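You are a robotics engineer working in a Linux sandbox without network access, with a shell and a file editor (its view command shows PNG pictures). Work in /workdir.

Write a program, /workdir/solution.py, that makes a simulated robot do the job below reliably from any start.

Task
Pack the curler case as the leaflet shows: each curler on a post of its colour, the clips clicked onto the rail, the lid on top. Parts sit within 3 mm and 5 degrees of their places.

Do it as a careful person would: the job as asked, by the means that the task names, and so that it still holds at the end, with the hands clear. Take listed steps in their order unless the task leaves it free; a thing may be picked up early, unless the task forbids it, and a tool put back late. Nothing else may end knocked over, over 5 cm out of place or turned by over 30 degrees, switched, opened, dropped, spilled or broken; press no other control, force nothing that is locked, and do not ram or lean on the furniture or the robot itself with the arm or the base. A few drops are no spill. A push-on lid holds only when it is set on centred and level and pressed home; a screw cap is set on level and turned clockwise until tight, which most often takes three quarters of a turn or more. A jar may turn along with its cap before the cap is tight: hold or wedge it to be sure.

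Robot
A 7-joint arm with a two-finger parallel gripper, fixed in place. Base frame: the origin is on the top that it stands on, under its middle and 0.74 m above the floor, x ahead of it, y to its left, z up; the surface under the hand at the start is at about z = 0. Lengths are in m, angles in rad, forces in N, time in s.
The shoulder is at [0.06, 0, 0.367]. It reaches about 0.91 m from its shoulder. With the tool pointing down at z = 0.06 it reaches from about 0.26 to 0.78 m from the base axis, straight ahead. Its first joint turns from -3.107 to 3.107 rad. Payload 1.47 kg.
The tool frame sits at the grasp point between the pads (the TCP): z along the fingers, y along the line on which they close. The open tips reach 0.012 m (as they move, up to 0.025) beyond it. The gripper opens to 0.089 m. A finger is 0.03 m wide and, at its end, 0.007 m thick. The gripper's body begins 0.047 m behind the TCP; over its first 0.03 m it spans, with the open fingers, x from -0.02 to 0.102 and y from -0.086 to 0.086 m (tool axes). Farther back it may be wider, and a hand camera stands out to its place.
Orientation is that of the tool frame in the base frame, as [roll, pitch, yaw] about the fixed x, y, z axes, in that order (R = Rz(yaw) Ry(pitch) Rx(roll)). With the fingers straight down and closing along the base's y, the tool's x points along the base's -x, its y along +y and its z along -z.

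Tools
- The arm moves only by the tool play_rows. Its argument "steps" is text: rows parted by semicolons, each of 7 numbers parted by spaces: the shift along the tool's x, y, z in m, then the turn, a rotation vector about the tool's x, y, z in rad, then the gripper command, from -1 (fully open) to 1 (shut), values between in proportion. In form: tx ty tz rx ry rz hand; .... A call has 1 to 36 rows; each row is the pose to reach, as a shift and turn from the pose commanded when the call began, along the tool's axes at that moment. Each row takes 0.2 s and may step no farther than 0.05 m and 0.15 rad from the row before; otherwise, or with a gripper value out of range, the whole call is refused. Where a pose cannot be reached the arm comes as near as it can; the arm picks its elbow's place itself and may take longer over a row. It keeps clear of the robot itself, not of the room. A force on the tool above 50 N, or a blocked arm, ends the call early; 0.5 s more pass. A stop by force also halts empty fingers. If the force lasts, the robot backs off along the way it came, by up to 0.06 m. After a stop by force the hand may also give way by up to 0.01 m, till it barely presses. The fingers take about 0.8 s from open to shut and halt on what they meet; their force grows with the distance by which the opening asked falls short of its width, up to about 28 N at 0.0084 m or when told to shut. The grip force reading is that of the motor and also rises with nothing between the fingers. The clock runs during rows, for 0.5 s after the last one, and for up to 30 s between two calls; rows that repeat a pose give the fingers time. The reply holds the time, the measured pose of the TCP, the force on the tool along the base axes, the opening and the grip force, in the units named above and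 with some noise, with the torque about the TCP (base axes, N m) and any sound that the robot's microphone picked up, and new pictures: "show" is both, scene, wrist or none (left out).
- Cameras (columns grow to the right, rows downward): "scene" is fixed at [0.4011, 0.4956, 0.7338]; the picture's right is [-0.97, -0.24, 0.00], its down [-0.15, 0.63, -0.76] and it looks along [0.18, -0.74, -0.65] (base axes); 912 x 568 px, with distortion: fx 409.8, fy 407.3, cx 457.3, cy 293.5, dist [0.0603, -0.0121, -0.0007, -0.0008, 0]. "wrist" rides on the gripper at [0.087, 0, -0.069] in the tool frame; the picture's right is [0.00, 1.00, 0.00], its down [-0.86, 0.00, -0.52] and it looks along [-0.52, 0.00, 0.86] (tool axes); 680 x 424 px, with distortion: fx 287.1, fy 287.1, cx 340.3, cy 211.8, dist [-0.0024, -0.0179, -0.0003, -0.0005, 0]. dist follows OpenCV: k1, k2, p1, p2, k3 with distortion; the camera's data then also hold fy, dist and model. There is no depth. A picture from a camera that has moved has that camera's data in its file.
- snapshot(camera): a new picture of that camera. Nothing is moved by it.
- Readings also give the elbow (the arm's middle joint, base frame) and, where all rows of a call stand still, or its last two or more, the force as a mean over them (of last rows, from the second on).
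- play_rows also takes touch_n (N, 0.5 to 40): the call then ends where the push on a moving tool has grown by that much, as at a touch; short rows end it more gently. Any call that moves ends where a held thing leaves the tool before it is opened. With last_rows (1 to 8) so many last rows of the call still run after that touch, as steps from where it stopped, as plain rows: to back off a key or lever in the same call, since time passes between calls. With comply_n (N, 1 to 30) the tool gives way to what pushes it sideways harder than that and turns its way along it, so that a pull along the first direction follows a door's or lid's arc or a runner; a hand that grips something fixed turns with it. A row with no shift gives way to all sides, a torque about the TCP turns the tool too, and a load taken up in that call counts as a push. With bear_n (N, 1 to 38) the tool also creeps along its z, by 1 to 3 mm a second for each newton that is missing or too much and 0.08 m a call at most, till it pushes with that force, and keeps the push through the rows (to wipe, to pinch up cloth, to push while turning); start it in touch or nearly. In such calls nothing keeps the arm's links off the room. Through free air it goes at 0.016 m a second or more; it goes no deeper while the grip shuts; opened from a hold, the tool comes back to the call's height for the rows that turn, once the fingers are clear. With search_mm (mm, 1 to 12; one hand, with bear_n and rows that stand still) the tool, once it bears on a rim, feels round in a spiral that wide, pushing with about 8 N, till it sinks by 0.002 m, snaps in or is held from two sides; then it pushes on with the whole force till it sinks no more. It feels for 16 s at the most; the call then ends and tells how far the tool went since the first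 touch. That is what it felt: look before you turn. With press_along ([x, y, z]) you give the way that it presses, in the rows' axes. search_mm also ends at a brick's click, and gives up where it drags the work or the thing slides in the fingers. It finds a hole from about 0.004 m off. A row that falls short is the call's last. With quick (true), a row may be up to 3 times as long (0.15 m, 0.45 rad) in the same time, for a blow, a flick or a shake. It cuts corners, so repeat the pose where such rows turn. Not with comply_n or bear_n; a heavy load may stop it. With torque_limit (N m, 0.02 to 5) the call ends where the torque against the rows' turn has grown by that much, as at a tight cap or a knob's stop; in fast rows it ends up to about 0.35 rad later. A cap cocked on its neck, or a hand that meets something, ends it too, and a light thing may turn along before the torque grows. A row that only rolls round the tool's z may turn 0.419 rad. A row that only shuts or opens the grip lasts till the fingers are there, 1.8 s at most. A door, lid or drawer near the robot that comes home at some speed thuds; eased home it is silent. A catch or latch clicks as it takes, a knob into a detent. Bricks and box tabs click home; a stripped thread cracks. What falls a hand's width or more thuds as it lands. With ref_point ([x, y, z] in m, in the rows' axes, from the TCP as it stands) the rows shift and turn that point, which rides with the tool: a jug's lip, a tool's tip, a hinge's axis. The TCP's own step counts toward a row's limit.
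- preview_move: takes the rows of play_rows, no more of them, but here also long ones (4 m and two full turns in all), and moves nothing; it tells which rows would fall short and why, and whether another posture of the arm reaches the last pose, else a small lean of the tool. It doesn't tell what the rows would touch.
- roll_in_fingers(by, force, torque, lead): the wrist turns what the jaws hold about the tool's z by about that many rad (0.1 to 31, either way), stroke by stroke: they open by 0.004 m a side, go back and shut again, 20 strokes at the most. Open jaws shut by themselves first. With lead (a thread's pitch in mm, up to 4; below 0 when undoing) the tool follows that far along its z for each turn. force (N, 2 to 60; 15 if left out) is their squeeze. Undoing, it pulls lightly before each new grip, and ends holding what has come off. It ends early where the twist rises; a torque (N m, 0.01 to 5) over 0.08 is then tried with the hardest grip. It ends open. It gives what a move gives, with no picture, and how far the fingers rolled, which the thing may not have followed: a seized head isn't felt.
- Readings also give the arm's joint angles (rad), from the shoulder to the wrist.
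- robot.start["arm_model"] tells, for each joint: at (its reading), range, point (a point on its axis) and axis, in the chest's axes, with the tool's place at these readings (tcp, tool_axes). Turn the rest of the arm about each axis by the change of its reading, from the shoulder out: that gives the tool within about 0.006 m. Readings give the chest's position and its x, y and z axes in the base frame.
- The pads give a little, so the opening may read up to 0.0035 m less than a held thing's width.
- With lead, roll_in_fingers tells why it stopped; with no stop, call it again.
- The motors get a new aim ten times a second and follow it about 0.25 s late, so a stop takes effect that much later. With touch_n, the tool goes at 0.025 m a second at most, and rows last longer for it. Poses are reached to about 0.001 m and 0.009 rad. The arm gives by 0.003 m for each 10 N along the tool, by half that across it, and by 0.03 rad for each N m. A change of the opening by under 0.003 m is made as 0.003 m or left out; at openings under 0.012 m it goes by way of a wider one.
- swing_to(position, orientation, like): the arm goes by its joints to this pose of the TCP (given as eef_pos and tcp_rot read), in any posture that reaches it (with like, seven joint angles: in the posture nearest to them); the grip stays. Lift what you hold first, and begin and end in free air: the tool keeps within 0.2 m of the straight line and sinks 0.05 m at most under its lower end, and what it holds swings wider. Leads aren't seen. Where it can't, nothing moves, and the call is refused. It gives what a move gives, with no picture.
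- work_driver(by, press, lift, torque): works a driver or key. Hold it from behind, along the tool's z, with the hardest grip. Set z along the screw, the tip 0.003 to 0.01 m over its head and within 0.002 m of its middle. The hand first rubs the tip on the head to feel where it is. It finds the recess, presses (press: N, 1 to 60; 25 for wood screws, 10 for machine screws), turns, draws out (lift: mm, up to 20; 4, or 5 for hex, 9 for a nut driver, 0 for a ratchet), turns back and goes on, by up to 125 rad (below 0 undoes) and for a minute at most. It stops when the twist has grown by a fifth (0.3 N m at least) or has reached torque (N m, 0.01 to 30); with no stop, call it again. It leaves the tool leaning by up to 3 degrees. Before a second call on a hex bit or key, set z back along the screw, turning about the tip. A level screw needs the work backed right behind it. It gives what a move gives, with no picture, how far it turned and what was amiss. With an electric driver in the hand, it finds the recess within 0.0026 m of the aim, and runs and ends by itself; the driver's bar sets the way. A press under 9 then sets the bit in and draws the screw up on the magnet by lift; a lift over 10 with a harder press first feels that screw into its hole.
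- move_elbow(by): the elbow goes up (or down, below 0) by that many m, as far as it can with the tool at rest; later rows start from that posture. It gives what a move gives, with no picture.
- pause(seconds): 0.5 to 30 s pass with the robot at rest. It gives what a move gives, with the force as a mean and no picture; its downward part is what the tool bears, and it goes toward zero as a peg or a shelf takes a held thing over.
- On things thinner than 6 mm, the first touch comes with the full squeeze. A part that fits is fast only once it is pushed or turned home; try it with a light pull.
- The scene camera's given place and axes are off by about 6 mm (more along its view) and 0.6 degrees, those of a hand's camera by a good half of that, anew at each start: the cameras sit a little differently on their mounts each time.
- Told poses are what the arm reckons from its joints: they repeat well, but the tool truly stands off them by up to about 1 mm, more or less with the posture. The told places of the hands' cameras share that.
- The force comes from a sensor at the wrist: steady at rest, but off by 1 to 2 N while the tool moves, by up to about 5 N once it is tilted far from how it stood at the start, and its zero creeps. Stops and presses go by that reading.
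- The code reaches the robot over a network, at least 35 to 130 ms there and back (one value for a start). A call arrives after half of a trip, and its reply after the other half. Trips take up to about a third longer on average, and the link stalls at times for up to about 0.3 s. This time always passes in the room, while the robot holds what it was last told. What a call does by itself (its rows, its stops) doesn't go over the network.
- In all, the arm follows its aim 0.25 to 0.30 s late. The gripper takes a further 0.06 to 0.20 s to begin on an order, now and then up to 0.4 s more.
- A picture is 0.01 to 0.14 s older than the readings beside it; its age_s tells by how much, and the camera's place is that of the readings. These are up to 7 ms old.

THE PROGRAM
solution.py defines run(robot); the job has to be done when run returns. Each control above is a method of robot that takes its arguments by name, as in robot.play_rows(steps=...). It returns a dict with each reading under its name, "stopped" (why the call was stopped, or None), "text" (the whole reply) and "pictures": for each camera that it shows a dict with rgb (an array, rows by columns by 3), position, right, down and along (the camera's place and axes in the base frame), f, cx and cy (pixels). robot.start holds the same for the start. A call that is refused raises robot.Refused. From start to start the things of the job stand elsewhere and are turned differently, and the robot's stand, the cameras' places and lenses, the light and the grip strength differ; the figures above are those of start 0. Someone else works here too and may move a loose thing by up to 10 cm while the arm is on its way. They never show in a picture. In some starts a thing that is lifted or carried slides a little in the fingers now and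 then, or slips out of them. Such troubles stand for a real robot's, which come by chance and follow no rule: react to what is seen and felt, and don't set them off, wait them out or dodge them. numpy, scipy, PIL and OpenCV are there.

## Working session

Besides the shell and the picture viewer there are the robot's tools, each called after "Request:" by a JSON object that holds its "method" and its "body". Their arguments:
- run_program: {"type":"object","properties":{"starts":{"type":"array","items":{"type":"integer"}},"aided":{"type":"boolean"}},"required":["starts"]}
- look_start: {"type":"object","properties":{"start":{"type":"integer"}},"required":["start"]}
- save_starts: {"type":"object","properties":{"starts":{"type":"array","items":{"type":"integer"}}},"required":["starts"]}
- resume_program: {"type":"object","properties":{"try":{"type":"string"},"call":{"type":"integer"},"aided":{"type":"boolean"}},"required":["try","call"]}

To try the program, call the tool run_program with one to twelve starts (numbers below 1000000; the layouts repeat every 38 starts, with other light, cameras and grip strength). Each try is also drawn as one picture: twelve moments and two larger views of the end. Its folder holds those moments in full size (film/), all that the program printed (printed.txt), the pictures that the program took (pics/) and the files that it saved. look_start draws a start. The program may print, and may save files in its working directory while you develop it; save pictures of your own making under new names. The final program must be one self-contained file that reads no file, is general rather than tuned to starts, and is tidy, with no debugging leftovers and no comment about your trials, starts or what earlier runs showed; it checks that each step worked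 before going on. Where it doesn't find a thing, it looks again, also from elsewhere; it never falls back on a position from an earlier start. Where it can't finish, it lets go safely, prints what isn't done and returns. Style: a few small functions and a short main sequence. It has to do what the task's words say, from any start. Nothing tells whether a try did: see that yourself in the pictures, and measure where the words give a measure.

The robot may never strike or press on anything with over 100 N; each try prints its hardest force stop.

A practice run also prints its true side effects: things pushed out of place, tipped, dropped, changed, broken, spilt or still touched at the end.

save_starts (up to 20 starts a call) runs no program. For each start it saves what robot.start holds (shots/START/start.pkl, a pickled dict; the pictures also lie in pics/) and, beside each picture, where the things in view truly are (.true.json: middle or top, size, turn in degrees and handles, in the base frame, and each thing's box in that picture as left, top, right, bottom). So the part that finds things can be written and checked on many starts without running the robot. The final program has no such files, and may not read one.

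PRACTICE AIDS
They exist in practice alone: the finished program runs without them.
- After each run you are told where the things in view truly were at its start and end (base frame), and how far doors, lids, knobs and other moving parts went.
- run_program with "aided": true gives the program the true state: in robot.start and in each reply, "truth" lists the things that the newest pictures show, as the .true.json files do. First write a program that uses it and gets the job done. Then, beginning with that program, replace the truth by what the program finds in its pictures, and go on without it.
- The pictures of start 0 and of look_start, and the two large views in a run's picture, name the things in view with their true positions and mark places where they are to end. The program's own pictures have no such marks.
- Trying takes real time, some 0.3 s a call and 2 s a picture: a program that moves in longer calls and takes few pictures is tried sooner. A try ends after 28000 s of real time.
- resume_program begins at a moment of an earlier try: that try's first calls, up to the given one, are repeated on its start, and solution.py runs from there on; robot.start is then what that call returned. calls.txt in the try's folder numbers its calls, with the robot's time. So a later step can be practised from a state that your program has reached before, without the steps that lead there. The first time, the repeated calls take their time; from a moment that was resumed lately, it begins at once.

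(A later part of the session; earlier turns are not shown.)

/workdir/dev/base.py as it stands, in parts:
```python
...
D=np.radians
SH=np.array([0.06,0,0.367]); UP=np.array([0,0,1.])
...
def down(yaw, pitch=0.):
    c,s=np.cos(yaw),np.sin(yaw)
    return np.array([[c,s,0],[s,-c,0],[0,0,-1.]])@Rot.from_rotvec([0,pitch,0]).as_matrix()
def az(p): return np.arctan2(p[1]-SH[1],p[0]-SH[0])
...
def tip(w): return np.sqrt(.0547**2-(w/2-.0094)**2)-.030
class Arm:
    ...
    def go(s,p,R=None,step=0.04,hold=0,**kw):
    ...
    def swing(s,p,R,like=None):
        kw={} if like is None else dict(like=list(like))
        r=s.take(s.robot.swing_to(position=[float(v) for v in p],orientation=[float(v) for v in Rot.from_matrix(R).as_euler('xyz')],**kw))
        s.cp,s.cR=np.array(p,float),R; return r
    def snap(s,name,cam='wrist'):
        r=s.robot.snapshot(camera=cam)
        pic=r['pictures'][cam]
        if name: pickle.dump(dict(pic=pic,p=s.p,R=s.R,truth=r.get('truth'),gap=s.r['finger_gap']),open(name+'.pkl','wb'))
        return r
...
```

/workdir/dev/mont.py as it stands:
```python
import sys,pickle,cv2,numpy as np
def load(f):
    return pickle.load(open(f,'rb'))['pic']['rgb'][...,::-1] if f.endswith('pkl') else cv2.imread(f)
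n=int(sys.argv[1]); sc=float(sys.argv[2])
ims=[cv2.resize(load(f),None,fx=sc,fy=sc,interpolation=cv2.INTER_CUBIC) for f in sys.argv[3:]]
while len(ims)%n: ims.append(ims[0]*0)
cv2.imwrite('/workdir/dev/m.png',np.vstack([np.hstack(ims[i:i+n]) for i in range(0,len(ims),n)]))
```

Request:
{"method": "run_program", "body": {"starts": [2,3,4,5], "aided": true}}

```text
start 2: the program ran to its end; ended at 344 s after 219 calls; force stops 0; side effects: none; picture: runs/007_start2/film.png
truly, at the start (base frame, m): large purple curler middle [0.339, 0.114, 0.045], turned 135.0 degrees; large purple curler middle [0.384, -0.033, 0.045], turned 135.0 degrees; large purple curler middle [0.285, -0.036, 0.045], turned 135.0 degrees; medium teal curler middle [0.435, 0.018, 0.045], turned 135.0 degrees; medium teal curler middle [0.288, 0.063, 0.045], turned 135.0 degrees; medium teal curler middle [0.333, -0.084, 0.045], turned 135.0 degrees; small orange curler middle [0.387, 0.066, 0.045], turned 135.0 degrees; small orange curler middle [0.336, 0.015, 0.045], turned 135.0 degrees; small orange curler middle [0.237, 0.012, 0.045], turned 135.0 degrees; curler case lid middle [0.614, -0.373, 0.06], turned 135.0 degrees; pink curler clip middle [0.778, -0.311, 0.031], turned 135.0 degrees; pink curler clip middle [0.737, -0.27, 0.031], turned 135.0 degrees; pink curler clip middle [0.696, -0.229, 0.031], turned 135.0 degrees; pink curler clip middle [0.655, -0.188, 0.031], turned 135.0 degrees
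truly, at the end (base frame, m): large purple curler middle [0.487, -0.252, 0.079], turned 91.0 degrees; large purple curler middle [0.452, -0.216, 0.079], turned 91.0 degrees; large purple curler middle [0.417, -0.181, 0.079], turned 89.0 degrees; medium teal curler middle [0.523, -0.217, 0.079], turned -178.0 degrees; medium teal curler middle [0.488, -0.181, 0.079], turned -178.0 degrees; medium teal curler middle [0.451, -0.145, 0.079], turned -178.0 degrees; small orange curler middle [0.555, -0.184, 0.079], turned -179.0 degrees; small orange curler middle [0.519, -0.148, 0.079], turned -179.0 degrees; small orange curler middle [0.484, -0.113, 0.079], turned 173.0 degrees; curler case lid middle [0.473, -0.169, 0.094], turned 135.0 degrees; pink curler clip middle [0.456, -0.08, 0.074], turned 135.0 degrees; pink curler clip middle [0.431, -0.104, 0.074], turned 135.0 degrees; pink curler clip middle [0.407, -0.128, 0.074], turned 135.0 degrees; pink curler clip middle [0.383, -0.152, 0.074], turned 135.0 degrees; curler case middle [0.473, -0.17, 0.051], turned 135.0 degrees; roller case work board middle [0.474, -0.17, 0.009], turned 135.0 degrees
[ 1.3 -0.3 29.6] 0 gap 0.0376 28.3 []
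  ins 0 0.002 [-0.2  2.6  0.3] 5.7 [-0.9, 0.5, 9.1] []
u3 inhand [-0.3  0.3 29.9] 0 gap 0.0376 27.9 []
o3 inhand [-0.4  0.3 29.9] 0 gap 0.0376 28.0 []
  ins 1 0.002 [1.2 1.1 0.3] 20.7 [0.1, 2.4, 1.1] ['the tool went since the first touch: [0.0, 0.0002, -0.0003]']
u4 inhand [ 1.2  0.  29.8] 1 gap 0.0317 28.0 []
o4 inhand [ 0.7 -0.4 29.6] 1 gap 0.0317 27.7 []
  ins 0 0.0 [-1.  -0.6  0. ] 5.7 [-1.7, 0.2, 8.4] []
u5 inhand [-0.7  0.2 30.1] 0 gap 0.0317 28.0 []
o5 inhand [-1.2 -0.  30.3] 0 gap 0.0317 28.0 []
  ins 1 0.004 [1.5 3.6 0.2] 5.8 [-0.4, -0.1, 0.9] ['the tool went since the first touch: [0.0002, 0.002, -0.0409]', 'stopped in row 4: it sank and bears again, or is held from two sides; the commanded pose is now the measured one']
u6 inhand [-0.1 -0.2 30.3] 1 gap 0.0317 27.1 []
o6 inhand [-0.4  0.2 30.3] 1 gap 0.0317 27.7 []
  ins 0 0.002 [-2.2 -0.8  0. ] 5.8 [-0.9, -0.1, 8.0] []
u7 inhand [-0.4  0.4 29.7] 1 gap 0.0255 28.0 []
o7 inhand [-0.1 -0.  30.2] 1 gap 0.0255 28.0 []
  ins 1 0.0 [-0.5  0.3 -0.1] 5.0 [-0.3, -0.2, 1.1] ['the tool went since the first touch: [-0.0005, 0.0001, -0.0406]', 'stopped in row 4: it sank and bears again, or is held from two sides; the commanded pose is now the measured one']
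u8 inhand [ 0.3 -0.3 29.9] 1 gap 0.0255 27.9 []
o8 inhand [ 0.1  0.1 29.9] 1 gap 0.0255 28.1 []
  ins 0 0.004 [ 2.8  0.8 -0.2] 5.8 [-0.6, 0.9, 7.4] []
u9 inhand [ 6.5  0.4 28.9] 0 gap 0.026 27.6 []
o9 inhand [ 6.  -0.2 29.2] 0 gap 0.026 28.0 []
  ins 1 0.002 [ 0.2 -0.7  0. ] 20.5 [0.5, -1.1, 8.4] ['the tool went since the first touch: [-0.0004, -0.0007, -0.0001]']
cu0 inhand [ 0.1 -0.5 33.1] 0 gap 0.018 27.5 []
co0 inhand [-0.  -0.2 33.3] 0 gap 0.018 28.0 []
  clip 30 [-1.1  1.  -0.1] [-3.6, 1.3, 28.6] ['heard: snap']
  rel [-1.1  0.  66.2]
cu1 inhand [-0.1  0.4 33.4] 0 gap 0.018 28.0 []
co1 inhand [-0.   0.1 32.9] 0 gap 0.018 27.7 []
  clip 15 [-0.7  0.4 -0.6] [-4.1, 1.8, 14.4] ['heard: snap']
  rel [-1.4  0.5 67.1]
cu2 inhand [-1.6  0.5 34.9] 1 gap 0.018 28.0 []
co2 inhand [-1.6  0.4 34.4] 1 gap 0.018 27.6 []
  clip 25 [-0.4  0.1 -0.3] [-3.5, 1.6, 23.7] ['heard: snap']
  rel [-1.9  0.3 67. ]
cu3 inhand [-5.5  0.  34.3] 0 gap 0.018 28.3 []
co3 inhand [-5.   0.7 34.7] 0 gap 0.018 27.8 []
  clip 25 [-1.   0.5 -1.7] [-5.0, -0.6, 25.7] ['heard: snap']
  rel [-1.5 -0.8 67.6]
[0.614, -0.373, 0.06] 135.0
lu inhand [ 0.5 -0.2 57.2] 0 gap 0.0141 28.1 []
lo inhand [ 0.5 -0.3 57.5] 0 gap 0.0141 28.5 []
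  lid [ 0.1  0.7 -0.7] []

start 3: the program ran to its end; ended at 349 s after 215 calls; force stops 0; side effects: none; picture: runs/007_start3/film.png
truly, at the start (base frame, m): large purple curler middle [0.339, 0.114, 0.045], turned 135.0 degrees; large purple curler middle [0.384, -0.033, 0.045], turned 135.0 degrees; large purple curler middle [0.285, -0.036, 0.045], turned 135.0 degrees; medium teal curler middle [0.435, 0.018, 0.045], turned 135.0 degrees; medium teal curler middle [0.288, 0.063, 0.045], turned 135.0 degrees; medium teal curler middle [0.333, -0.084, 0.045], turned 135.0 degrees; small orange curler middle [0.387, 0.066, 0.045], turned 135.0 degrees; small orange curler middle [0.336, 0.015, 0.045], turned 135.0 degrees; small orange curler middle [0.237, 0.012, 0.045], turned 135.0 degrees; curler case lid middle [0.614, -0.373, 0.06], turned 135.0 degrees; pink curler clip middle [0.778, -0.311, 0.031], turned 135.0 degrees; pink curler clip middle [0.737, -0.27, 0.031], turned 135.0 degrees; pink curler clip middle [0.696, -0.229, 0.031], turned 135.0 degrees; pink curler clip middle [0.655, -0.188, 0.031], turned 135.0 degrees; curler case middle [0.474, -0.17, 0.051], turned 135.0 degrees; roller case work board middle [0.474, -0.17, 0.009], turned 135.0 degrees
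truly, at the end (base frame, m): large purple curler middle [0.487, -0.252, 0.079], turned 91.0 degrees; large purple curler middle [0.451, -0.216, 0.079], turned 91.0 degrees; large purple curler middle [0.417, -0.181, 0.079], turned 92.0 degrees; medium teal curler middle [0.522, -0.216, 0.079], turned 180.0 degrees; medium teal curler middle [0.288, 0.061, 0.045], turned 147.0 degrees; medium teal curler middle [0.451, -0.146, 0.079], turned 179.0 degrees; small orange curler middle [0.555, -0.184, 0.079], turned 180.0 degrees; small orange curler middle [0.519, -0.148, 0.079], turned -172.0 degrees; small orange curler middle [0.484, -0.113, 0.079], turned 172.0 degrees; curler case lid middle [0.472, -0.17, 0.094], turned 135.0 degrees; pink curler clip middle [0.455, -0.08, 0.074], turned 135.0 degrees; pink curler clip middle [0.431, -0.104, 0.074], turned 135.0 degrees; pink curler clip middle [0.407, -0.128, 0.074], turned 135.0 degrees; pink curler clip middle [0.383, -0.152, 0.074], turned 135.0 degrees; curler case middle [0.473, -0.17, 0.051], turned 135.0 degrees; roller case work board middle [0.474, -0.17, 0.009], turned 135.0 degrees
003 [-0.4 -2.5 -0.6] 5.7 [-0.4, 0.5, 7.6] []
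u3 inhand [-0.6  0.  30.4] 0 gap 0.0378 28.1 []
o3 inhand [-0.5  0.2 29.3] 0 gap 0.0378 28.2 []
  ins 1 0.003 [-1.5  3.6  0. ] 6.6 [0.2, 0.1, 0.7] ['the tool went since the first touch: [-0.0027, 0.0043, -0.0437]', 'stopped in row 4: it sank and bears again, or is held from two sides; the commanded pose is now the measured one']
u4 inhand [ 0.3  0.  30.1] 0 gap 0.0317 28.3 []
o4 inhand [-0.8  0.6 29.5] 0 gap 0.0317 27.9 []
  ins 0 0.002 [ 0.  -1.  -0.2] 5.8 [-0.6, -0.4, 8.7] []
   ! 113.3 ['stopped in row 3: the held thing left the tool; the commanded pose is now the measured one']
u5 inhand [  0.9   3.3 144.8] 1 gap 0.0 21.2 ['stopped in row 3: the held thing left the tool; the commanded pose is now the measured one']
u6 inhand [ 0.8  0.2 30.8] 0 gap 0.0317 28.2 []
o6 inhand [ 0.1 -0.3 30.6] 0 gap 0.0317 28.5 []
  ins 0 0.002 [-1.2  1.3  0.5] 5.8 [-0.7, 0.3, 8.3] []
u7 inhand [ 1.2  0.4 29.8] 0 gap 0.0256 28.0 []
o7 inhand [-0.3  0.  29.9] 0 gap 0.0256 27.7 []
  ins 1 0.004 [-0.6 -4.5 -0.2] 6.5 [0.1, 0.2, 0.6] ['the tool went since the first touch: [-0.0017, -0.0043, -0.044]', 'stopped in row 4: it sank and bears again, or is held from two sides; the commanded pose is now the measured one']
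u8 inhand [-0.9  0.2 30.1] 1 gap 0.0253 27.5 []
o8 inhand [-0.5  0.3 30.1] 1 gap 0.0253 27.7 []
  ins 0 0.003 [-0.5 -1.4  0.2] 5.7 [-0.8, -1.3, 8.8] []
u9 inhand [ 5.7 -0.  29.7] 1 gap 0.0259 28.7 []
o9 inhand [ 5.9  1.3 29.4] 1 gap 0.0259 27.7 []
  ins 1 0.0 [-1.4  0.4  0.8] 20.4 [2.2, 3.9, 11.8] ['the tool went since the first touch: [-0.0015, 0.0002, 0.0001]']
cu0 inhand [-0.1  0.6 33. ] 1 gap 0.0179 28.3 []
co0 inhand [ 0.2  0.4 33. ] 1 gap 0.0179 28.2 []
  clip 25 [-1.3  0.5 -0.8] [-3.1, 1.4, 24.4] ['heard: snap']
  rel [-2.2  0.4 67.4]
cu1 inhand [-0.6  0.2 33.5] 0 gap 0.0179 28.0 []
co1 inhand [-0.6  0.3 32.9] 0 gap 0.0179 27.8 []
  clip 25 [-1.   0.3 -0.4] [-2.1, 1.5, 22.2] ['heard: snap']
  rel [-1.4  0.  68.7]
cu2 inhand [ 0.7  0.1 31.5] 0 gap 0.0179 28.2 []
co2 inhand [-1.2 -0.2 34.3] 0 gap 0.0179 27.9 []
  clip 25 [-1.6  0.6 -0.3] [-2.0, 1.0, 22.1] ['heard: snap']
  rel [-2.9  1.  67. ]
cu3 inhand [-5.2  1.  34.5] 0 gap 0.0179 27.3 []
co3 inhand [-4.8 -0.2 35.5] 0 gap 0.0179 27.9 []
  clip 34 [-1.8  0.6 -1.6] [-2.6, 0.8, 34.3] ['heard: snap']
  rel [-2.5 -0.9 66.4]
[0.614, -0.373, 0.06] 135.0
lu inhand [ 0.1  1.1 58.3] 0 gap 0.0141 27.7 []
lo inhand [ 0.5  0.7 62.9] 0 gap 0.0141 27.7 []
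  lid [-0.9  0.1  4.9] []

start 4: the program ran to its end; ended at 350 s after 211 calls; force stops 0; side effects: none; picture: runs/007_start4/film.png
truly, at the start (base frame, m): large purple curler middle [0.339, 0.114, 0.045], turned 135.0 degrees; large purple curler middle [0.384, -0.033, 0.045], turned 135.0 degrees; large purple curler middle [0.285, -0.036, 0.045], turned 135.0 degrees; medium teal curler middle [0.435, 0.018, 0.045], turned 135.0 degrees; medium teal curler middle [0.288, 0.063, 0.045], turned 135.0 degrees; medium teal curler middle [0.333, -0.084, 0.045], turned 135.0 degrees; small orange curler middle [0.387, 0.066, 0.045], turned 135.0 degrees; small orange curler middle [0.336, 0.015, 0.045], turned 135.0 degrees; small orange curler middle [0.237, 0.012, 0.045], turned 135.0 degrees; curler case lid middle [0.614, -0.373, 0.06], turned 135.0 degrees; pink curler clip middle [0.778, -0.311, 0.031], turned 135.0 degrees; pink curler clip middle [0.737, -0.27, 0.031], turned 135.0 degrees; pink curler clip middle [0.696, -0.229, 0.031], turned 135.0 degrees; pink curler clip middle [0.655, -0.188, 0.031], turned 135.0 degrees; curler case middle [0.474, -0.17, 0.051], turned 135.0 degrees; roller case work board middle [0.474, -0.17, 0.009], turned 135.0 degrees
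truly, at the end (base frame, m): large purple curler middle [0.486, -0.251, 0.079], turned 93.0 degrees; large purple curler middle [0.383, -0.018, 0.03], turned 152.0 degrees; large purple curler middle [0.416, -0.181, 0.079], turned 90.0 degrees; medium teal curler middle [0.522, -0.216, 0.079], turned 180.0 degrees; medium teal curler middle [0.487, -0.18, 0.079], turned 179.0 degrees; medium teal curler middle [0.452, -0.145, 0.079], turned -179.0 degrees; small orange curler middle [0.555, -0.185, 0.079], turned -179.0 degrees; small orange curler middle [0.52, -0.148, 0.079], turned -172.0 degrees; small orange curler middle [0.485, -0.113, 0.079], turned 177.0 degrees; curler case lid middle [0.614, -0.374, 0.06], turned 135.0 degrees; pink curler clip middle [0.456, -0.08, 0.074], turned 135.0 degrees; pink curler clip middle [0.432, -0.103, 0.074], turned 135.0 degrees; pink curler clip middle [0.408, -0.127, 0.074], turned 135.0 degrees; pink curler clip middle [0.384, -0.151, 0.074], turned 135.0 degrees; curler case middle [0.473, -0.169, 0.051], turned 135.0 degrees; roller case work board middle [0.474, -0.17, 0.009], turned 135.0 degrees
9 []
o3 inhand [-0.6  0.1 30. ] 0 gap 0.0377 27.3 []
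  ins 1 0.0 [-0.2  0.6 -0.4] 20.1 [-1.4, 6.2, 8.4] ['the tool went since the first touch: [0.0001, -0.0002, -0.0005]']
u4 inhand [ 0.6  0.3 29.1] 0 gap 0.0316 27.2 []
o4 inhand [-0.6  0.6 29.4] 0 gap 0.0316 28.1 []
  ins 0 0.003 [-1.3  2.6 -0.1] 5.8 [0.0, 1.0, 7.9] []
u5 inhand [-1.2  0.6 30.1] 0 gap 0.0316 27.1 []
o5 inhand [-0.8  0.1 30.3] 0 gap 0.0316 28.1 []
  ins 1 0.0 [-0.8  1.1  0.2] 20.1 [2.6, -0.1, 0.7] ['the tool went since the first touch: [-0.0011, 0.0003, -0.0001]']
u6 inhand [-1.1  0.3 30.4] 1 gap 0.0316 28.1 []
o6 inhand [-0.7 -0.4 30.5] 0 gap 0.0316 28.0 []
  ins 0 0.002 [ 1.2 -1.1  0.3] 5.8 [-0.9, 0.3, 8.6] []
u7 inhand [ 0.5  0.1 29.5] 0 gap 0.0256 28.1 []
o7 inhand [-0.3  0.3 29.9] 0 gap 0.0256 27.8 []
  ins 1 0.004 [ 1.1 -3.4 -0.2] 5.0 [0.1, 0.5, 0.5] ['the tool went since the first touch: [-0.0002, -0.0012, -0.0407]', 'stopped in row 4: it sank and bears again, or is held from two sides; the commanded pose is now the measured one']
u8 inhand [ 1.3  0.4 29.9] 1 gap 0.0252 28.8 []
o8 inhand [ 2.  -0.3 30.9] 1 gap 0.0248 28.0 []
  ins 0 0.002 [-1.3  1.2  0.9] 5.7 [-0.2, -0.3, 7.4] []
u9 inhand [ 6.  -0.4 29.1] 0 gap 0.026 27.7 []
o9 inhand [ 5.5 -0.2 28.7] 0 gap 0.026 27.4 []
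  ins 1 0.0 [-0.8 -0.3 -0.3] 11.6 [0.0, 0.7, 0.4] ['the tool went since the first touch: [-0.0009, -0.0009, 0.0]', 'stopped in row 4: it sank and bears again, or is held from two sides; the commanded pose is now the measured one']
cu0 inhand [ 0.6  0.2 33.7] 0 gap 0.0181 27.7 []
co0 inhand [ 0.  -0.1 33.1] 0 gap 0.0181 28.1 []
  clip 20 [-0.5  1.5 -0.4] [-2.4, 1.4, 17.1] ['heard: snap']
  rel [-2.1  1.2 66.7]
cu1 inhand [ 0.4 -0.  32.5] 0 gap 0.0181 28.3 []
co1 inhand [ 0.1  0.3 32.2] 0 gap 0.0181 27.9 []
  clip 34 [-1.   1.4 -1.8] [-3.2, 1.7, 33.7] ['heard: snap']
  rel [-2.1  0.9 66.9]
cu2 inhand [-0.9  0.4 34.5] 1 gap 0.0181 27.4 []
co2 inhand [-0.9 -0.3 33.9] 1 gap 0.0181 28.2 []
  clip 34 [-1.1  1.2 -1.1] [-2.0, -0.8, 32.2] ['heard: snap']
  rel [-2.5 -0.8 67.3]
cu3 inhand [-5.4  0.3 36. ] 0 gap 0.0181 28.2 []
co3 inhand [-5.9 -0.5 36.3] 1 gap 0.0181 27.6 []
  clip 25 [-0.2  0.5 -0.2] [-2.8, 0.6, 23.6] ['heard: snap']
  rel [-0.6 -1.  68.5]
[0.614, -0.373, 0.06] 135.0
   ! 347.5 ['stopped in row 3: the held thing left the tool; the commanded pose is now the measured one']
lu inhand [ -0.7   1.2 178.1] 0 gap 0.0 21.6 ['stopped in row 3: the held thing left the tool; the commanded pose is now the measured one']

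start 5: the program ran to its end; ended at 347 s after 225 calls; force stops 1, the hardest at 50 N; side effects: none; picture: runs/007_start5/film.png
truly, at the start (base frame, m): large purple curler middle [0.339, 0.114, 0.045], turned 135.0 degrees; large purple curler middle [0.384, -0.033, 0.045], turned 135.0 degrees; large purple curler middle [0.285, -0.036, 0.045], turned 135.0 degrees; medium teal curler middle [0.435, 0.018, 0.045], turned 135.0 degrees; medium teal curler middle [0.288, 0.063, 0.045], turned 135.0 degrees; medium teal curler middle [0.333, -0.084, 0.045], turned 135.0 degrees; small orange curler middle [0.387, 0.066, 0.045], turned 135.0 degrees; small orange curler middle [0.336, 0.015, 0.045], turned 135.0 degrees; small orange curler middle [0.237, 0.012, 0.045], turned 135.0 degrees; curler case lid middle [0.614, -0.373, 0.06], turned 135.0 degrees; pink curler clip middle [0.778, -0.311, 0.031], turned 135.0 degrees; pink curler clip middle [0.737, -0.27, 0.031], turned 135.0 degrees; pink curler clip middle [0.696, -0.229, 0.031], turned 135.0 degrees; pink curler clip middle [0.655, -0.188, 0.031], turned 135.0 degrees; curler case middle [0.474, -0.17, 0.051], turned 135.0 degrees; roller case work board middle [0.474, -0.17, 0.009], turned 135.0 degrees
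truly, at the end (base frame, m): large purple curler middle [0.487, -0.252, 0.079], turned 89.0 degrees; large purple curler middle [0.451, -0.216, 0.079], turned 92.0 degrees; large purple curler middle [0.416, -0.181, 0.079], turned 91.0 degrees; medium teal curler middle [0.522, -0.216, 0.079], turned -164.0 degrees; medium teal curler middle [0.487, -0.181, 0.079], turned -177.0 degrees; medium teal curler middle [0.451, -0.145, 0.079], turned 179.0 degrees; small orange curler middle [0.554, -0.183, 0.079], turned -179.0 degrees; small orange curler middle [0.519, -0.148, 0.079], turned -180.0 degrees; small orange curler middle [0.485, -0.113, 0.079], turned 175.0 degrees; curler case lid middle [0.52, -0.21, 0.213], turned -49.0 degrees; pink curler clip middle [0.455, -0.08, 0.074], turned 135.0 degrees; pink curler clip middle [0.431, -0.104, 0.074], turned 135.0 degrees; pink curler clip middle [0.407, -0.128, 0.074], turned 135.0 degrees; pink curler clip middle [0.383, -0.152, 0.074], turned 135.0 degrees; curler case middle [0.473, -0.17, 0.051], turned 135.0 degrees; roller case work board middle [0.474, -0.17, 0.009], turned 135.0 degrees
.0378 27.6 []
  ins 1 0.002 [-0.6  2.   0.3] 20.9 [1.4, 1.9, 8.0] ['the tool went since the first touch: [-0.0014, 0.0002, -0.0003]']
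u4 inhand [-0.4  0.7 30.4] 0 gap 0.0317 27.5 []
o4 inhand [-0.7 -0.7 30.6] 0 gap 0.0317 28.2 []
  ins 0 0.004 [ 2.2 -1.6 44.3] 5.8 [-0.3, -0.1, 9.2] []
u5 inhand [-0.3  0.8 29.5] 0 gap 0.0317 27.5 []
o5 inhand [-0.2 -0.4 29.3] 0 gap 0.0317 27.9 []
  ins 1 0.002 [-3.4  2.1  3.1] 5.7 [0.2, 0.0, 0.8] ['the tool went since the first touch: [-0.002, 0.0022, -0.0371]', 'stopped in row 4: it sank and bears again, or is held from two sides; the commanded pose is now the measured one']
u6 inhand [-0.  -0.2 29.5] 1 gap 0.0317 27.8 []
o6 inhand [ 0.1  0.2 29.4] 0 gap 0.0317 28.4 []
  ins 0 0.002 [ 0.1 -0.9 -0.4] 5.7 [-0.4, -0.8, 7.8] []
u7 inhand [-0.2  0.5 29.9] 1 gap 0.0256 27.4 []
o7 inhand [-0.6  0.2 30.1] 0 gap 0.0256 28.1 []
  ins 1 0.003 [1.2 3.1 0.1] 4.7 [-0.1, -0.2, 1.1] ['the tool went since the first touch: [-0.0001, 0.0014, -0.0403]', 'stopped in row 4: it sank and bears again, or is held from two sides; the commanded pose is now the measured one']
u8 inhand [-0.2  0.2 30.2] 1 gap 0.0256 27.9 []
o8 inhand [-1.2 -0.5 29.5] 0 gap 0.0256 27.5 []
  ins 0 0.003 [-1.8 -0.3  0.2] 5.8 [-1.0, -0.4, 7.8] []
u9 inhand [ 6.2  0.  29.1] 1 gap 0.0259 28.4 []
o9 inhand [ 5.8 -0.5 29.4] 1 gap 0.0259 28.8 []
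  ins 1 0.0 [-1.   1.1 -0.1] 9.7 [-0.3, -0.5, 0.4] ['the tool went since the first touch: [-0.0006, 0.0007, -0.0002]', 'stopped in row 4: it sank and bears again, or is held from two sides; the commanded pose is now the measured one']
cu0 inhand [ 0.1  0.1 33.5] 1 gap 0.0179 28.3 []
co0 inhand [ 1.   0.1 32.7] 1 gap 0.0179 27.7 []
  clip 30 [-1.4  0.7 -0.9] [-2.2, 1.5, 28.3] ['heard: snap']
  rel [-0.4 -0.4 70. ]
cu1 inhand [ 0.6 -0.3 31.6] 0 gap 0.0179 27.8 []
co1 inhand [ 0.2  0.1 32.9] 1 gap 0.0179 28.0 []
  clip 34 [-1.4  0.8 -1.1] [-1.6, -0.7, 30.7] ['heard: snap']
  rel [-2.6 -0.9 67.2]
cu2 inhand [-0.5  0.4 34.6] 0 gap 0.0179 28.1 []
co2 inhand [-1.3 -0.4 34.4] 0 gap 0.0179 27.9 []
  clip 25 [-1.6  0.8 -0.7] [-3.3, 0.8, 23.9] ['heard: snap']
  rel [-1.6  0.6 68.8]
cu3 inhand [-4.7  0.3 35.6] 0 gap 0.0179 27.7 []
co3 inhand [-4.7 -0.3 35.9] 0 gap 0.0179 27.8 []
  clip 34 [-1.7  1.1 -1.3] [-2.6, -1.3, 35.0] ['heard: snap']
  rel [-1.4 -1.7 67.7]
[0.614, -0.373, 0.06] 135.0
lu inhand [ 0.4  0.7 57.1] 0 gap 0.0141 27.8 []
lo inhand [46.7 -0.1 24.6] 75 gap 0.0141 28.1 []
  lid [12.5 -5.6 82.5] ['stops so far: 1, the hardest at 50 N']
```

```bash
cd /workdir/runs; for s in 2 3 4 5; do echo == $s; head -8 007_start$s/printed.txt | cut -c1-130; done; python3 ../dev/mont.py 3 0.75 007_start3/u5.pkl 007_start3/lu.pkl 007_start3/lo.pkl 007_start4/u2.pkl 007_start4/l3.pkl 007_start4/lu.pkl 007_start5/lu.pkl 007_start5/lo.pkl 007_start5/le.pkl
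```

```text
== 2
u1 inhand [-1.6  0.2 29.8] 0 gap 0.0376 27.7 []
o1 inhand [-1.6  0.3 29.5] 0 gap 0.0376 27.2 []
  ins 1 0.004 [ 4.4  0.6 -0.1] 5.7 [-0.2, 0.2, 0.3] ['the tool went since the first touch: [0.0024, 0.0001, -0.0414]', 'stopped in
u2 inhand [ 0.7  0.2 29.7] 0 gap 0.0376 27.6 []
o2 inhand [ 1.3 -0.3 29.6] 0 gap 0.0376 28.3 []
  ins 0 0.002 [-0.2  2.6  0.3] 5.7 [-0.9, 0.5, 9.1] []
u3 inhand [-0.3  0.3 29.9] 0 gap 0.0376 27.9 []
o3 inhand [-0.4  0.3 29.9] 0 gap 0.0376 28.0 []
== 3
u1 inhand [-0.2 -0.1 30.2] 0 gap 0.0378 28.2 []
o1 inhand [-0.9  0.2 30. ] 0 gap 0.0378 28.0 []
  ins 1 0.003 [-0.1 -3.9  0. ] 20.4 [-10.0, 8.3, 12.9] ['the tool went since the first touch: [-0.0003, -0.0016, -0.0001]']
u2 inhand [-0.7 -0.2 29.9] 0 gap 0.0378 28.2 []
o2 inhand [-0.1  0.3 29.2] 0 gap 0.0378 27.5 []
  ins 0 0.003 [-0.4 -2.5 -0.6] 5.7 [-0.4, 0.5, 7.6] []
u3 inhand [-0.6  0.  30.4] 0 gap 0.0378 28.1 []
o3 inhand [-0.5  0.2 29.3] 0 gap 0.0378 28.2 []
== 4
u1 inhand [-0.9  0.1 29.9] 0 gap 0.0377 28.1 []
o1 inhand [-0.2  0.2 29.7] 0 gap 0.0377 28.1 []
  ins 1 0.0 [-0.6  0.1  0. ] 20.2 [0.6, -0.6, 4.7] ['the tool went since the first touch: [-0.0016, 0.0002, -0.0001]']
   ! 48.8 ['stopped in row 3: the held thing left the tool; the commanded pose is now the measured one']
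u2 inhand [  1.2 -12.9 118.5] 90 gap 0.0 12.0 ['stopped in row 3: the held thing left the tool; the commanded pose is now the meas
u3 inhand [-0.9  0.4 29.7] 1 gap 0.0377 26.9 []
o3 inhand [-0.6  0.1 30. ] 0 gap 0.0377 27.3 []
  ins 1 0.0 [-0.2  0.6 -0.4] 20.1 [-1.4, 6.2, 8.4] ['the tool went since the first touch: [0.0001, -0.0002, -0.0005]']
== 5
u1 inhand [-1.2  0.3 30.2] 0 gap 0.0378 27.5 []
o1 inhand [-1.   0.2 30.3] 1 gap 0.0378 26.8 []
  ins 1 0.003 [1.6 3.1 0.1] 5.3 [-0.2, 0.2, 0.3] ['the tool went since the first touch: [0.0, 0.0023, -0.0416]', 'stopped in row 4
u2 inhand [ 0.1  0.3 28.6] 0 gap 0.0378 27.7 []
o2 inhand [ 0.4  0.8 29.9] 0 gap 0.0378 27.6 []
  ins 0 0.002 [-1.7  0.5 -0.2] 5.8 [-1.2, 0.1, 8.5] []
u3 inhand [ 0.6  0.8 30. ] 0 gap 0.0378 27.9 []
o3 inhand [-0.1  0.4 30.3] 0 gap 0.0378 27.6 []
```

View /workdir/dev/m.png

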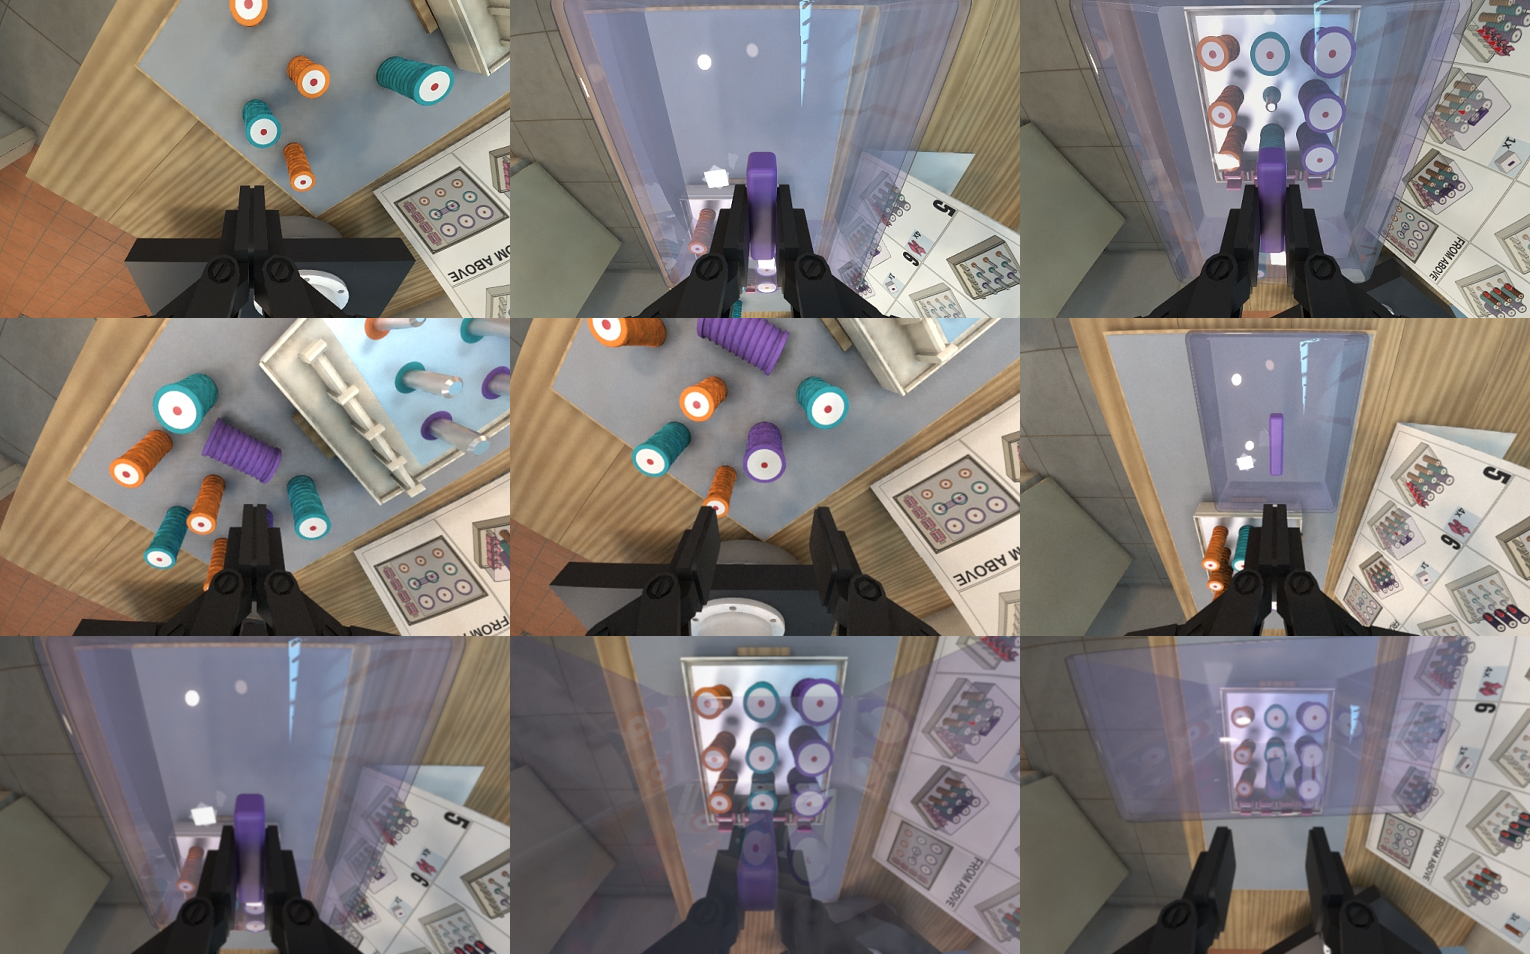

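```bash
cd /workdir
tail -14 runs/007_start5/calls.txt; cat dev/base.py > solution.py; cat >> solution.py <<'EOF'
def run(robot):
    a=Arm(robot); a.grip=1
    R=down(D(-45)); off=UP*(tip(.012)-.014);q=O+off+UP*(.046+.095+.086); p0=a.p
    for k in (.15,.3,.45,.6,.8,1):
        a.go(p0+(q-p0)*k,R); r=a.snap('s%d'%(k*100)); x=[x for x in r['truth'] if 'lid' in x['name']][0]
        print(k,(a.R.T@(np.array(x['centre'])-a.p)*1000).round(1),x['tilt'],x['foot_top_z'],a.r['ft_force'],a.r['moment'])
EOF
```

```text
212 330.4 s snapshot
213 332.0 s play_rows
214 334.0 s play_rows
215 335.4 s play_rows
216 336.8 s play_rows
217 336.9 s snapshot
218 339.0 s play_rows
219 339.1 s snapshot
220 340.1 s play_rows
221 343.1 s play_rows
222 344.6 s play_rows
223 345.8 s play_rows
224 347.0 s play_rows
225 347.1 s snapshot
```

Request:
{"method": "resume_program", "body": {"try": "007_start5", "call": 217, "aided": true}}

```text
start 5: the program ran to its end; ended at 344 s after 12 calls; force stops 0; side effects: curler lid is still touched; picture: runs/008_start5/film.png
truly, at the start (base frame, m): large purple curler middle [0.339, 0.114, 0.045], turned 135.0 degrees; large purple curler middle [0.384, -0.033, 0.045], turned 135.0 degrees; large purple curler middle [0.285, -0.036, 0.045], turned 135.0 degrees; medium teal curler middle [0.435, 0.018, 0.045], turned 135.0 degrees; medium teal curler middle [0.288, 0.063, 0.045], turned 135.0 degrees; medium teal curler middle [0.333, -0.084, 0.045], turned 135.0 degrees; small orange curler middle [0.387, 0.066, 0.045], turned 135.0 degrees; small orange curler middle [0.336, 0.015, 0.045], turned 135.0 degrees; small orange curler middle [0.237, 0.012, 0.045], turned 135.0 degrees; curler case lid middle [0.614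, -0.373, 0.06], turned 135.0 degrees; pink curler clip middle [0.778, -0.311, 0.031], turned 135.0 degrees; pink curler clip middle [0.737, -0.27, 0.031], turned 135.0 degrees; pink curler clip middle [0.696, -0.229, 0.031], turned 135.0 degrees; pink curler clip middle [0.655, -0.188, 0.031], turned 135.0 degrees; curler case middle [0.474, -0.17, 0.051], turned 135.0 degrees; roller case work board middle [0.474, -0.17, 0.009], turned 135.0 degrees
truly, at the end (base frame, m): large purple curler middle [0.487, -0.251, 0.079], turned 84.0 degrees; large purple curler middle [0.451, -0.216, 0.079], turned 92.0 degrees; large purple curler middle [0.416, -0.181, 0.079], turned 91.0 degrees; medium teal curler middle [0.522, -0.216, 0.079], turned -169.0 degrees; medium teal curler middle [0.487, -0.181, 0.079], turned -177.0 degrees; medium teal curler middle [0.451, -0.145, 0.079], turned 179.0 degrees; small orange curler middle [0.555, -0.183, 0.079], turned -179.0 degrees; small orange curler middle [0.519, -0.148, 0.079], turned -180.0 degrees; small orange curler middle [0.485, -0.113, 0.079], turned 175.0 degrees; curler case lid middle [0.511, -0.206, 0.221], turned 134.0 degrees; pink curler clip middle [0.455, -0.08, 0.074], turned 135.0 degrees; pink curler clip middle [0.431, -0.104, 0.074], turned 135.0 degrees; pink curler clip middle [0.407, -0.128, 0.074], turned 135.0 degrees; pink curler clip middle [0.383, -0.152, 0.074], turned 135.0 degrees; curler case middle [0.473, -0.17, 0.051], turned 135.0 degrees; roller case work board middle [0.474, -0.17, 0.009], turned 135.0 degrees
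0.15 [ 0.2 -0.6 57.6] 1 [0.131, 0.229] [0.2, -0.3, -2.3] [0.06, 0.02, 0.01]
0.3 [-0.2  0.3 57.7] 2 [0.132, 0.234] [4.8, -6.0, -2.3] [-0.45, -0.49, -0.16]
0.45 [14.6 -0.3 55.2] 22 [0.112, 0.278] [11.2, -14.8, 9.1] [-0.75, -0.96, -0.35]
0.6 [45.4  0.7 33.1] 61 [0.087, 0.313] [4.1, -4.3, 8.5] [-0.34, -0.31, 0.07]
0.8 [46.8  0.4 25.6] 74 [0.102, 0.324] [4.2, -4.7, 6.6] [-0.82, -0.44, 0.22]
1 [47.  -0.5 25.4] 77 [0.112, 0.331] [3.4, -4.3, 14.8] [-1.15, -1.26, -0.08]
```

```bash
cd /workdir; python3 -c "
import pickle
for n in ('s15','s30','s45','s100'):
    d=pickle.load(open(f'runs/008_start5/{n}.pkl','rb')); print(n,[(x['centre'],x['tilt']) for x in d['truth'] if 'teal' in x['name']])
d=pickle.load(open('runs/007_start4/l3.pkl','rb')); print([x for x in d['truth'] if 'purple' in x['name']][1])
"; ls -l --time-style=full-iso runs/007_start2/l1.pkl runs/007_start2/le.pkl runs/007_start*/printed.txt; du -sh runs
```

```text
s15 [([0.521, -0.224, 0.114], 15), ([0.488, -0.181, 0.079], 0), ([0.451, -0.145, 0.079], 0)]
s30 [([0.521, -0.214, 0.101], 6), ([0.488, -0.181, 0.079], 0), ([0.451, -0.145, 0.079], 0)]
s45 [([0.521, -0.214, 0.101], 7), ([0.487, -0.181, 0.079], 0), ([0.451, -0.145, 0.079], 0)]
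s100 [([0.522, -0.216, 0.079], 0), ([0.487, -0.181, 0.079], 0), ([0.451, -0.145, 0.079], 0)]
{'name': 'large purple curler', 'centre': [0.383, -0.018, 0.03], 'size': [0.038, 0.036, 0.066], 'yaw': 152.0, 'tilt': 90, 'foot_top_z': [0.004, 0.056]}
-rw-r--r-- 1 agent agent 867932 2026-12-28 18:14:58.175552359 +0000 runs/007_start2/l1.pkl
-rw-r--r-- 1 agent agent 867932 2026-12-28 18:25:02.988748495 +0000 runs/007_start2/le.pkl
-rw-r--r-- 1 agent agent   2889 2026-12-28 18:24:54.014158439 +0000 runs/007_start2/printed.txt
-rw-r--r-- 1 agent agent   2826 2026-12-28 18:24:54.142831148 +0000 runs/007_start3/printed.txt
-rw-r--r-- 1 agent agent   3004 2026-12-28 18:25:17.843482080 +0000 runs/007_start4/printed.txt
-rw-r--r-- 1 agent agent   3058 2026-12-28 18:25:18.798159484 +0000 runs/007_start5/printed.txt
322M	runs
```

```bash
cd /workdir; grep -l MOVED runs/007*/printed.txt; cd dev; cat > col.py <<'EOF'
from vis0 import *
import glob
# hue-saturation histogram and label pictures
H=np.zeros((128,180))
ims=[]
for s in range(38):
    p=load(f'../shots/{s}/start.pkl')['pictures']['wrist']
    im=cv2.GaussianBlur(p['rgb'],(0,0),1.0).astype(np.float32)
    hsv=cv2.cvtColor(im/255,cv2.COLOR_RGB2HSV)
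    sat=(im.max(2)-im.min(2))/(im.max(2)+15)
    H+=np.histogram2d(sat.ravel(),hsv[...,0].ravel(),(128,180),[[0,1],[0,360]])[0]
L=np.log1p(H); L=(L/L.max()*255*1.3).clip(0,255).astype(np.uint8)[::-1]
im=cv2.resize(cv2.applyColorMap(L,cv2.COLORMAP_JET),(1440,640),interpolation=0)
for h in range(0,360,20): cv2.line(im,(h*4,0),(h*4,640),(255,255,255),1); cv2.putText(im,str(h),(h*4+2,14),0,.45,(255,255,255),1)
for s in range(1,10): cv2.line(im,(0,640-s*64),(1440,640-s*64),(255,255,255),1); cv2.putText(im,str(s/10),(2,636-s*64),0,.45,(255,255,255),1)
cv2.imwrite('m.png',im)
EOF
python3 col.py
```

```text
(no output)
```

View /workdir/dev/m.png

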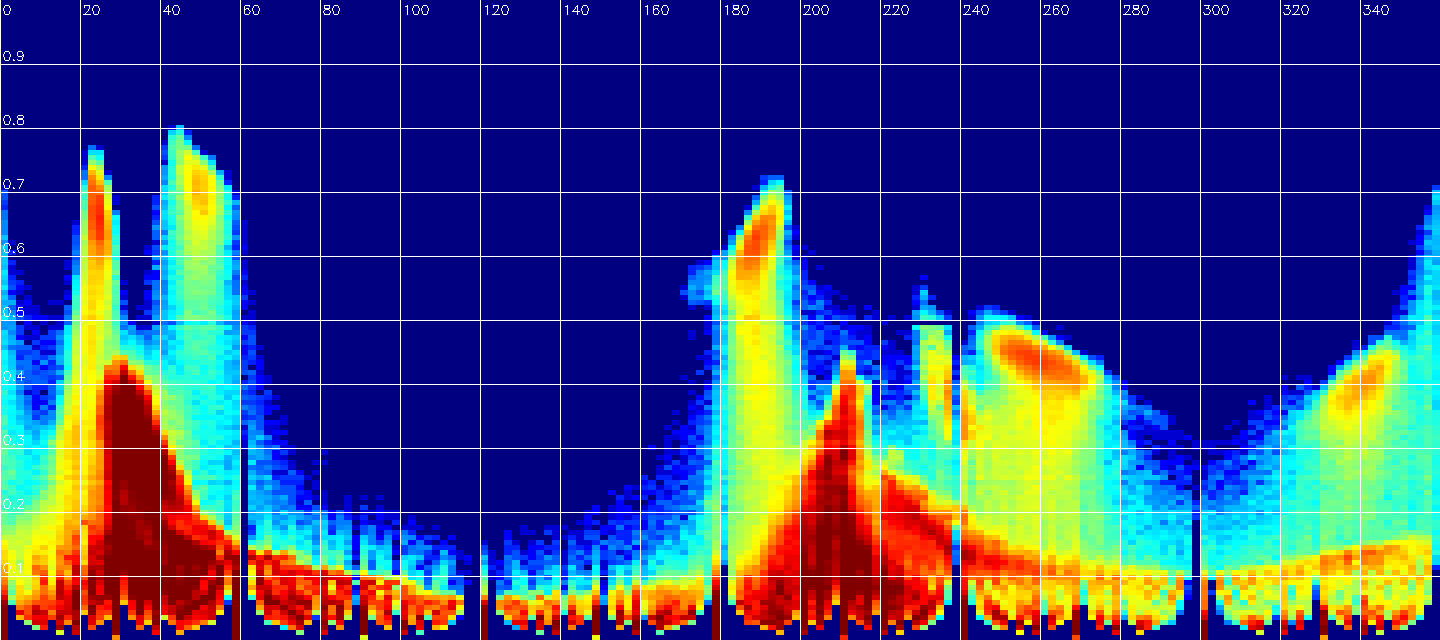

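```bash
cd /workdir
cat dev/base.py > solution.py; cat >> solution.py <<'EOF'
def run(robot):
    a=Arm(robot)
    a.go([a.p[0],a.p[1],0.38])
    t=az(a.p); p=SH*[1,1,0]+[.40*np.cos(t),.40*np.sin(t),.36]
    a.swing(p,down(t,D(25)),[t,-0.2,0,2.2,0,0.7,0]); print(a.r['joint angles']); a.snap('w0')
    t=-.4;p=SH*[1,1,0]+[.40*np.cos(t),.40*np.sin(t),.36]
    a.go(p,down(t,D(25)),hold=2); a.snap('w1')
    C=O-.018*U+.046*UP
    for i,(psi,pitch) in enumerate(((-100,0),(-100,25),(0,25),(0,0),(100,0),(100,25))):
        R=down(az(C)+D(psi),D(pitch))
        a.go(C-R[:,2]*.135,R,hold=2); a.snap('c%d'%i); print(a.r['joint angles'])
    for i,(p,psi,pitch) in enumerate((([.336,.015,.22],0,0),([.336,.015,.22],90,0),([.62,-.27,.24],0,20),([.62,-.27,.24],-70,0),([.66,-.24,.15],0,25))):
        a.go(p,down(az(p)+D(psi),D(pitch)),hold=2); a.snap('m%d'%i)
EOF
```

```text
(no output)
```

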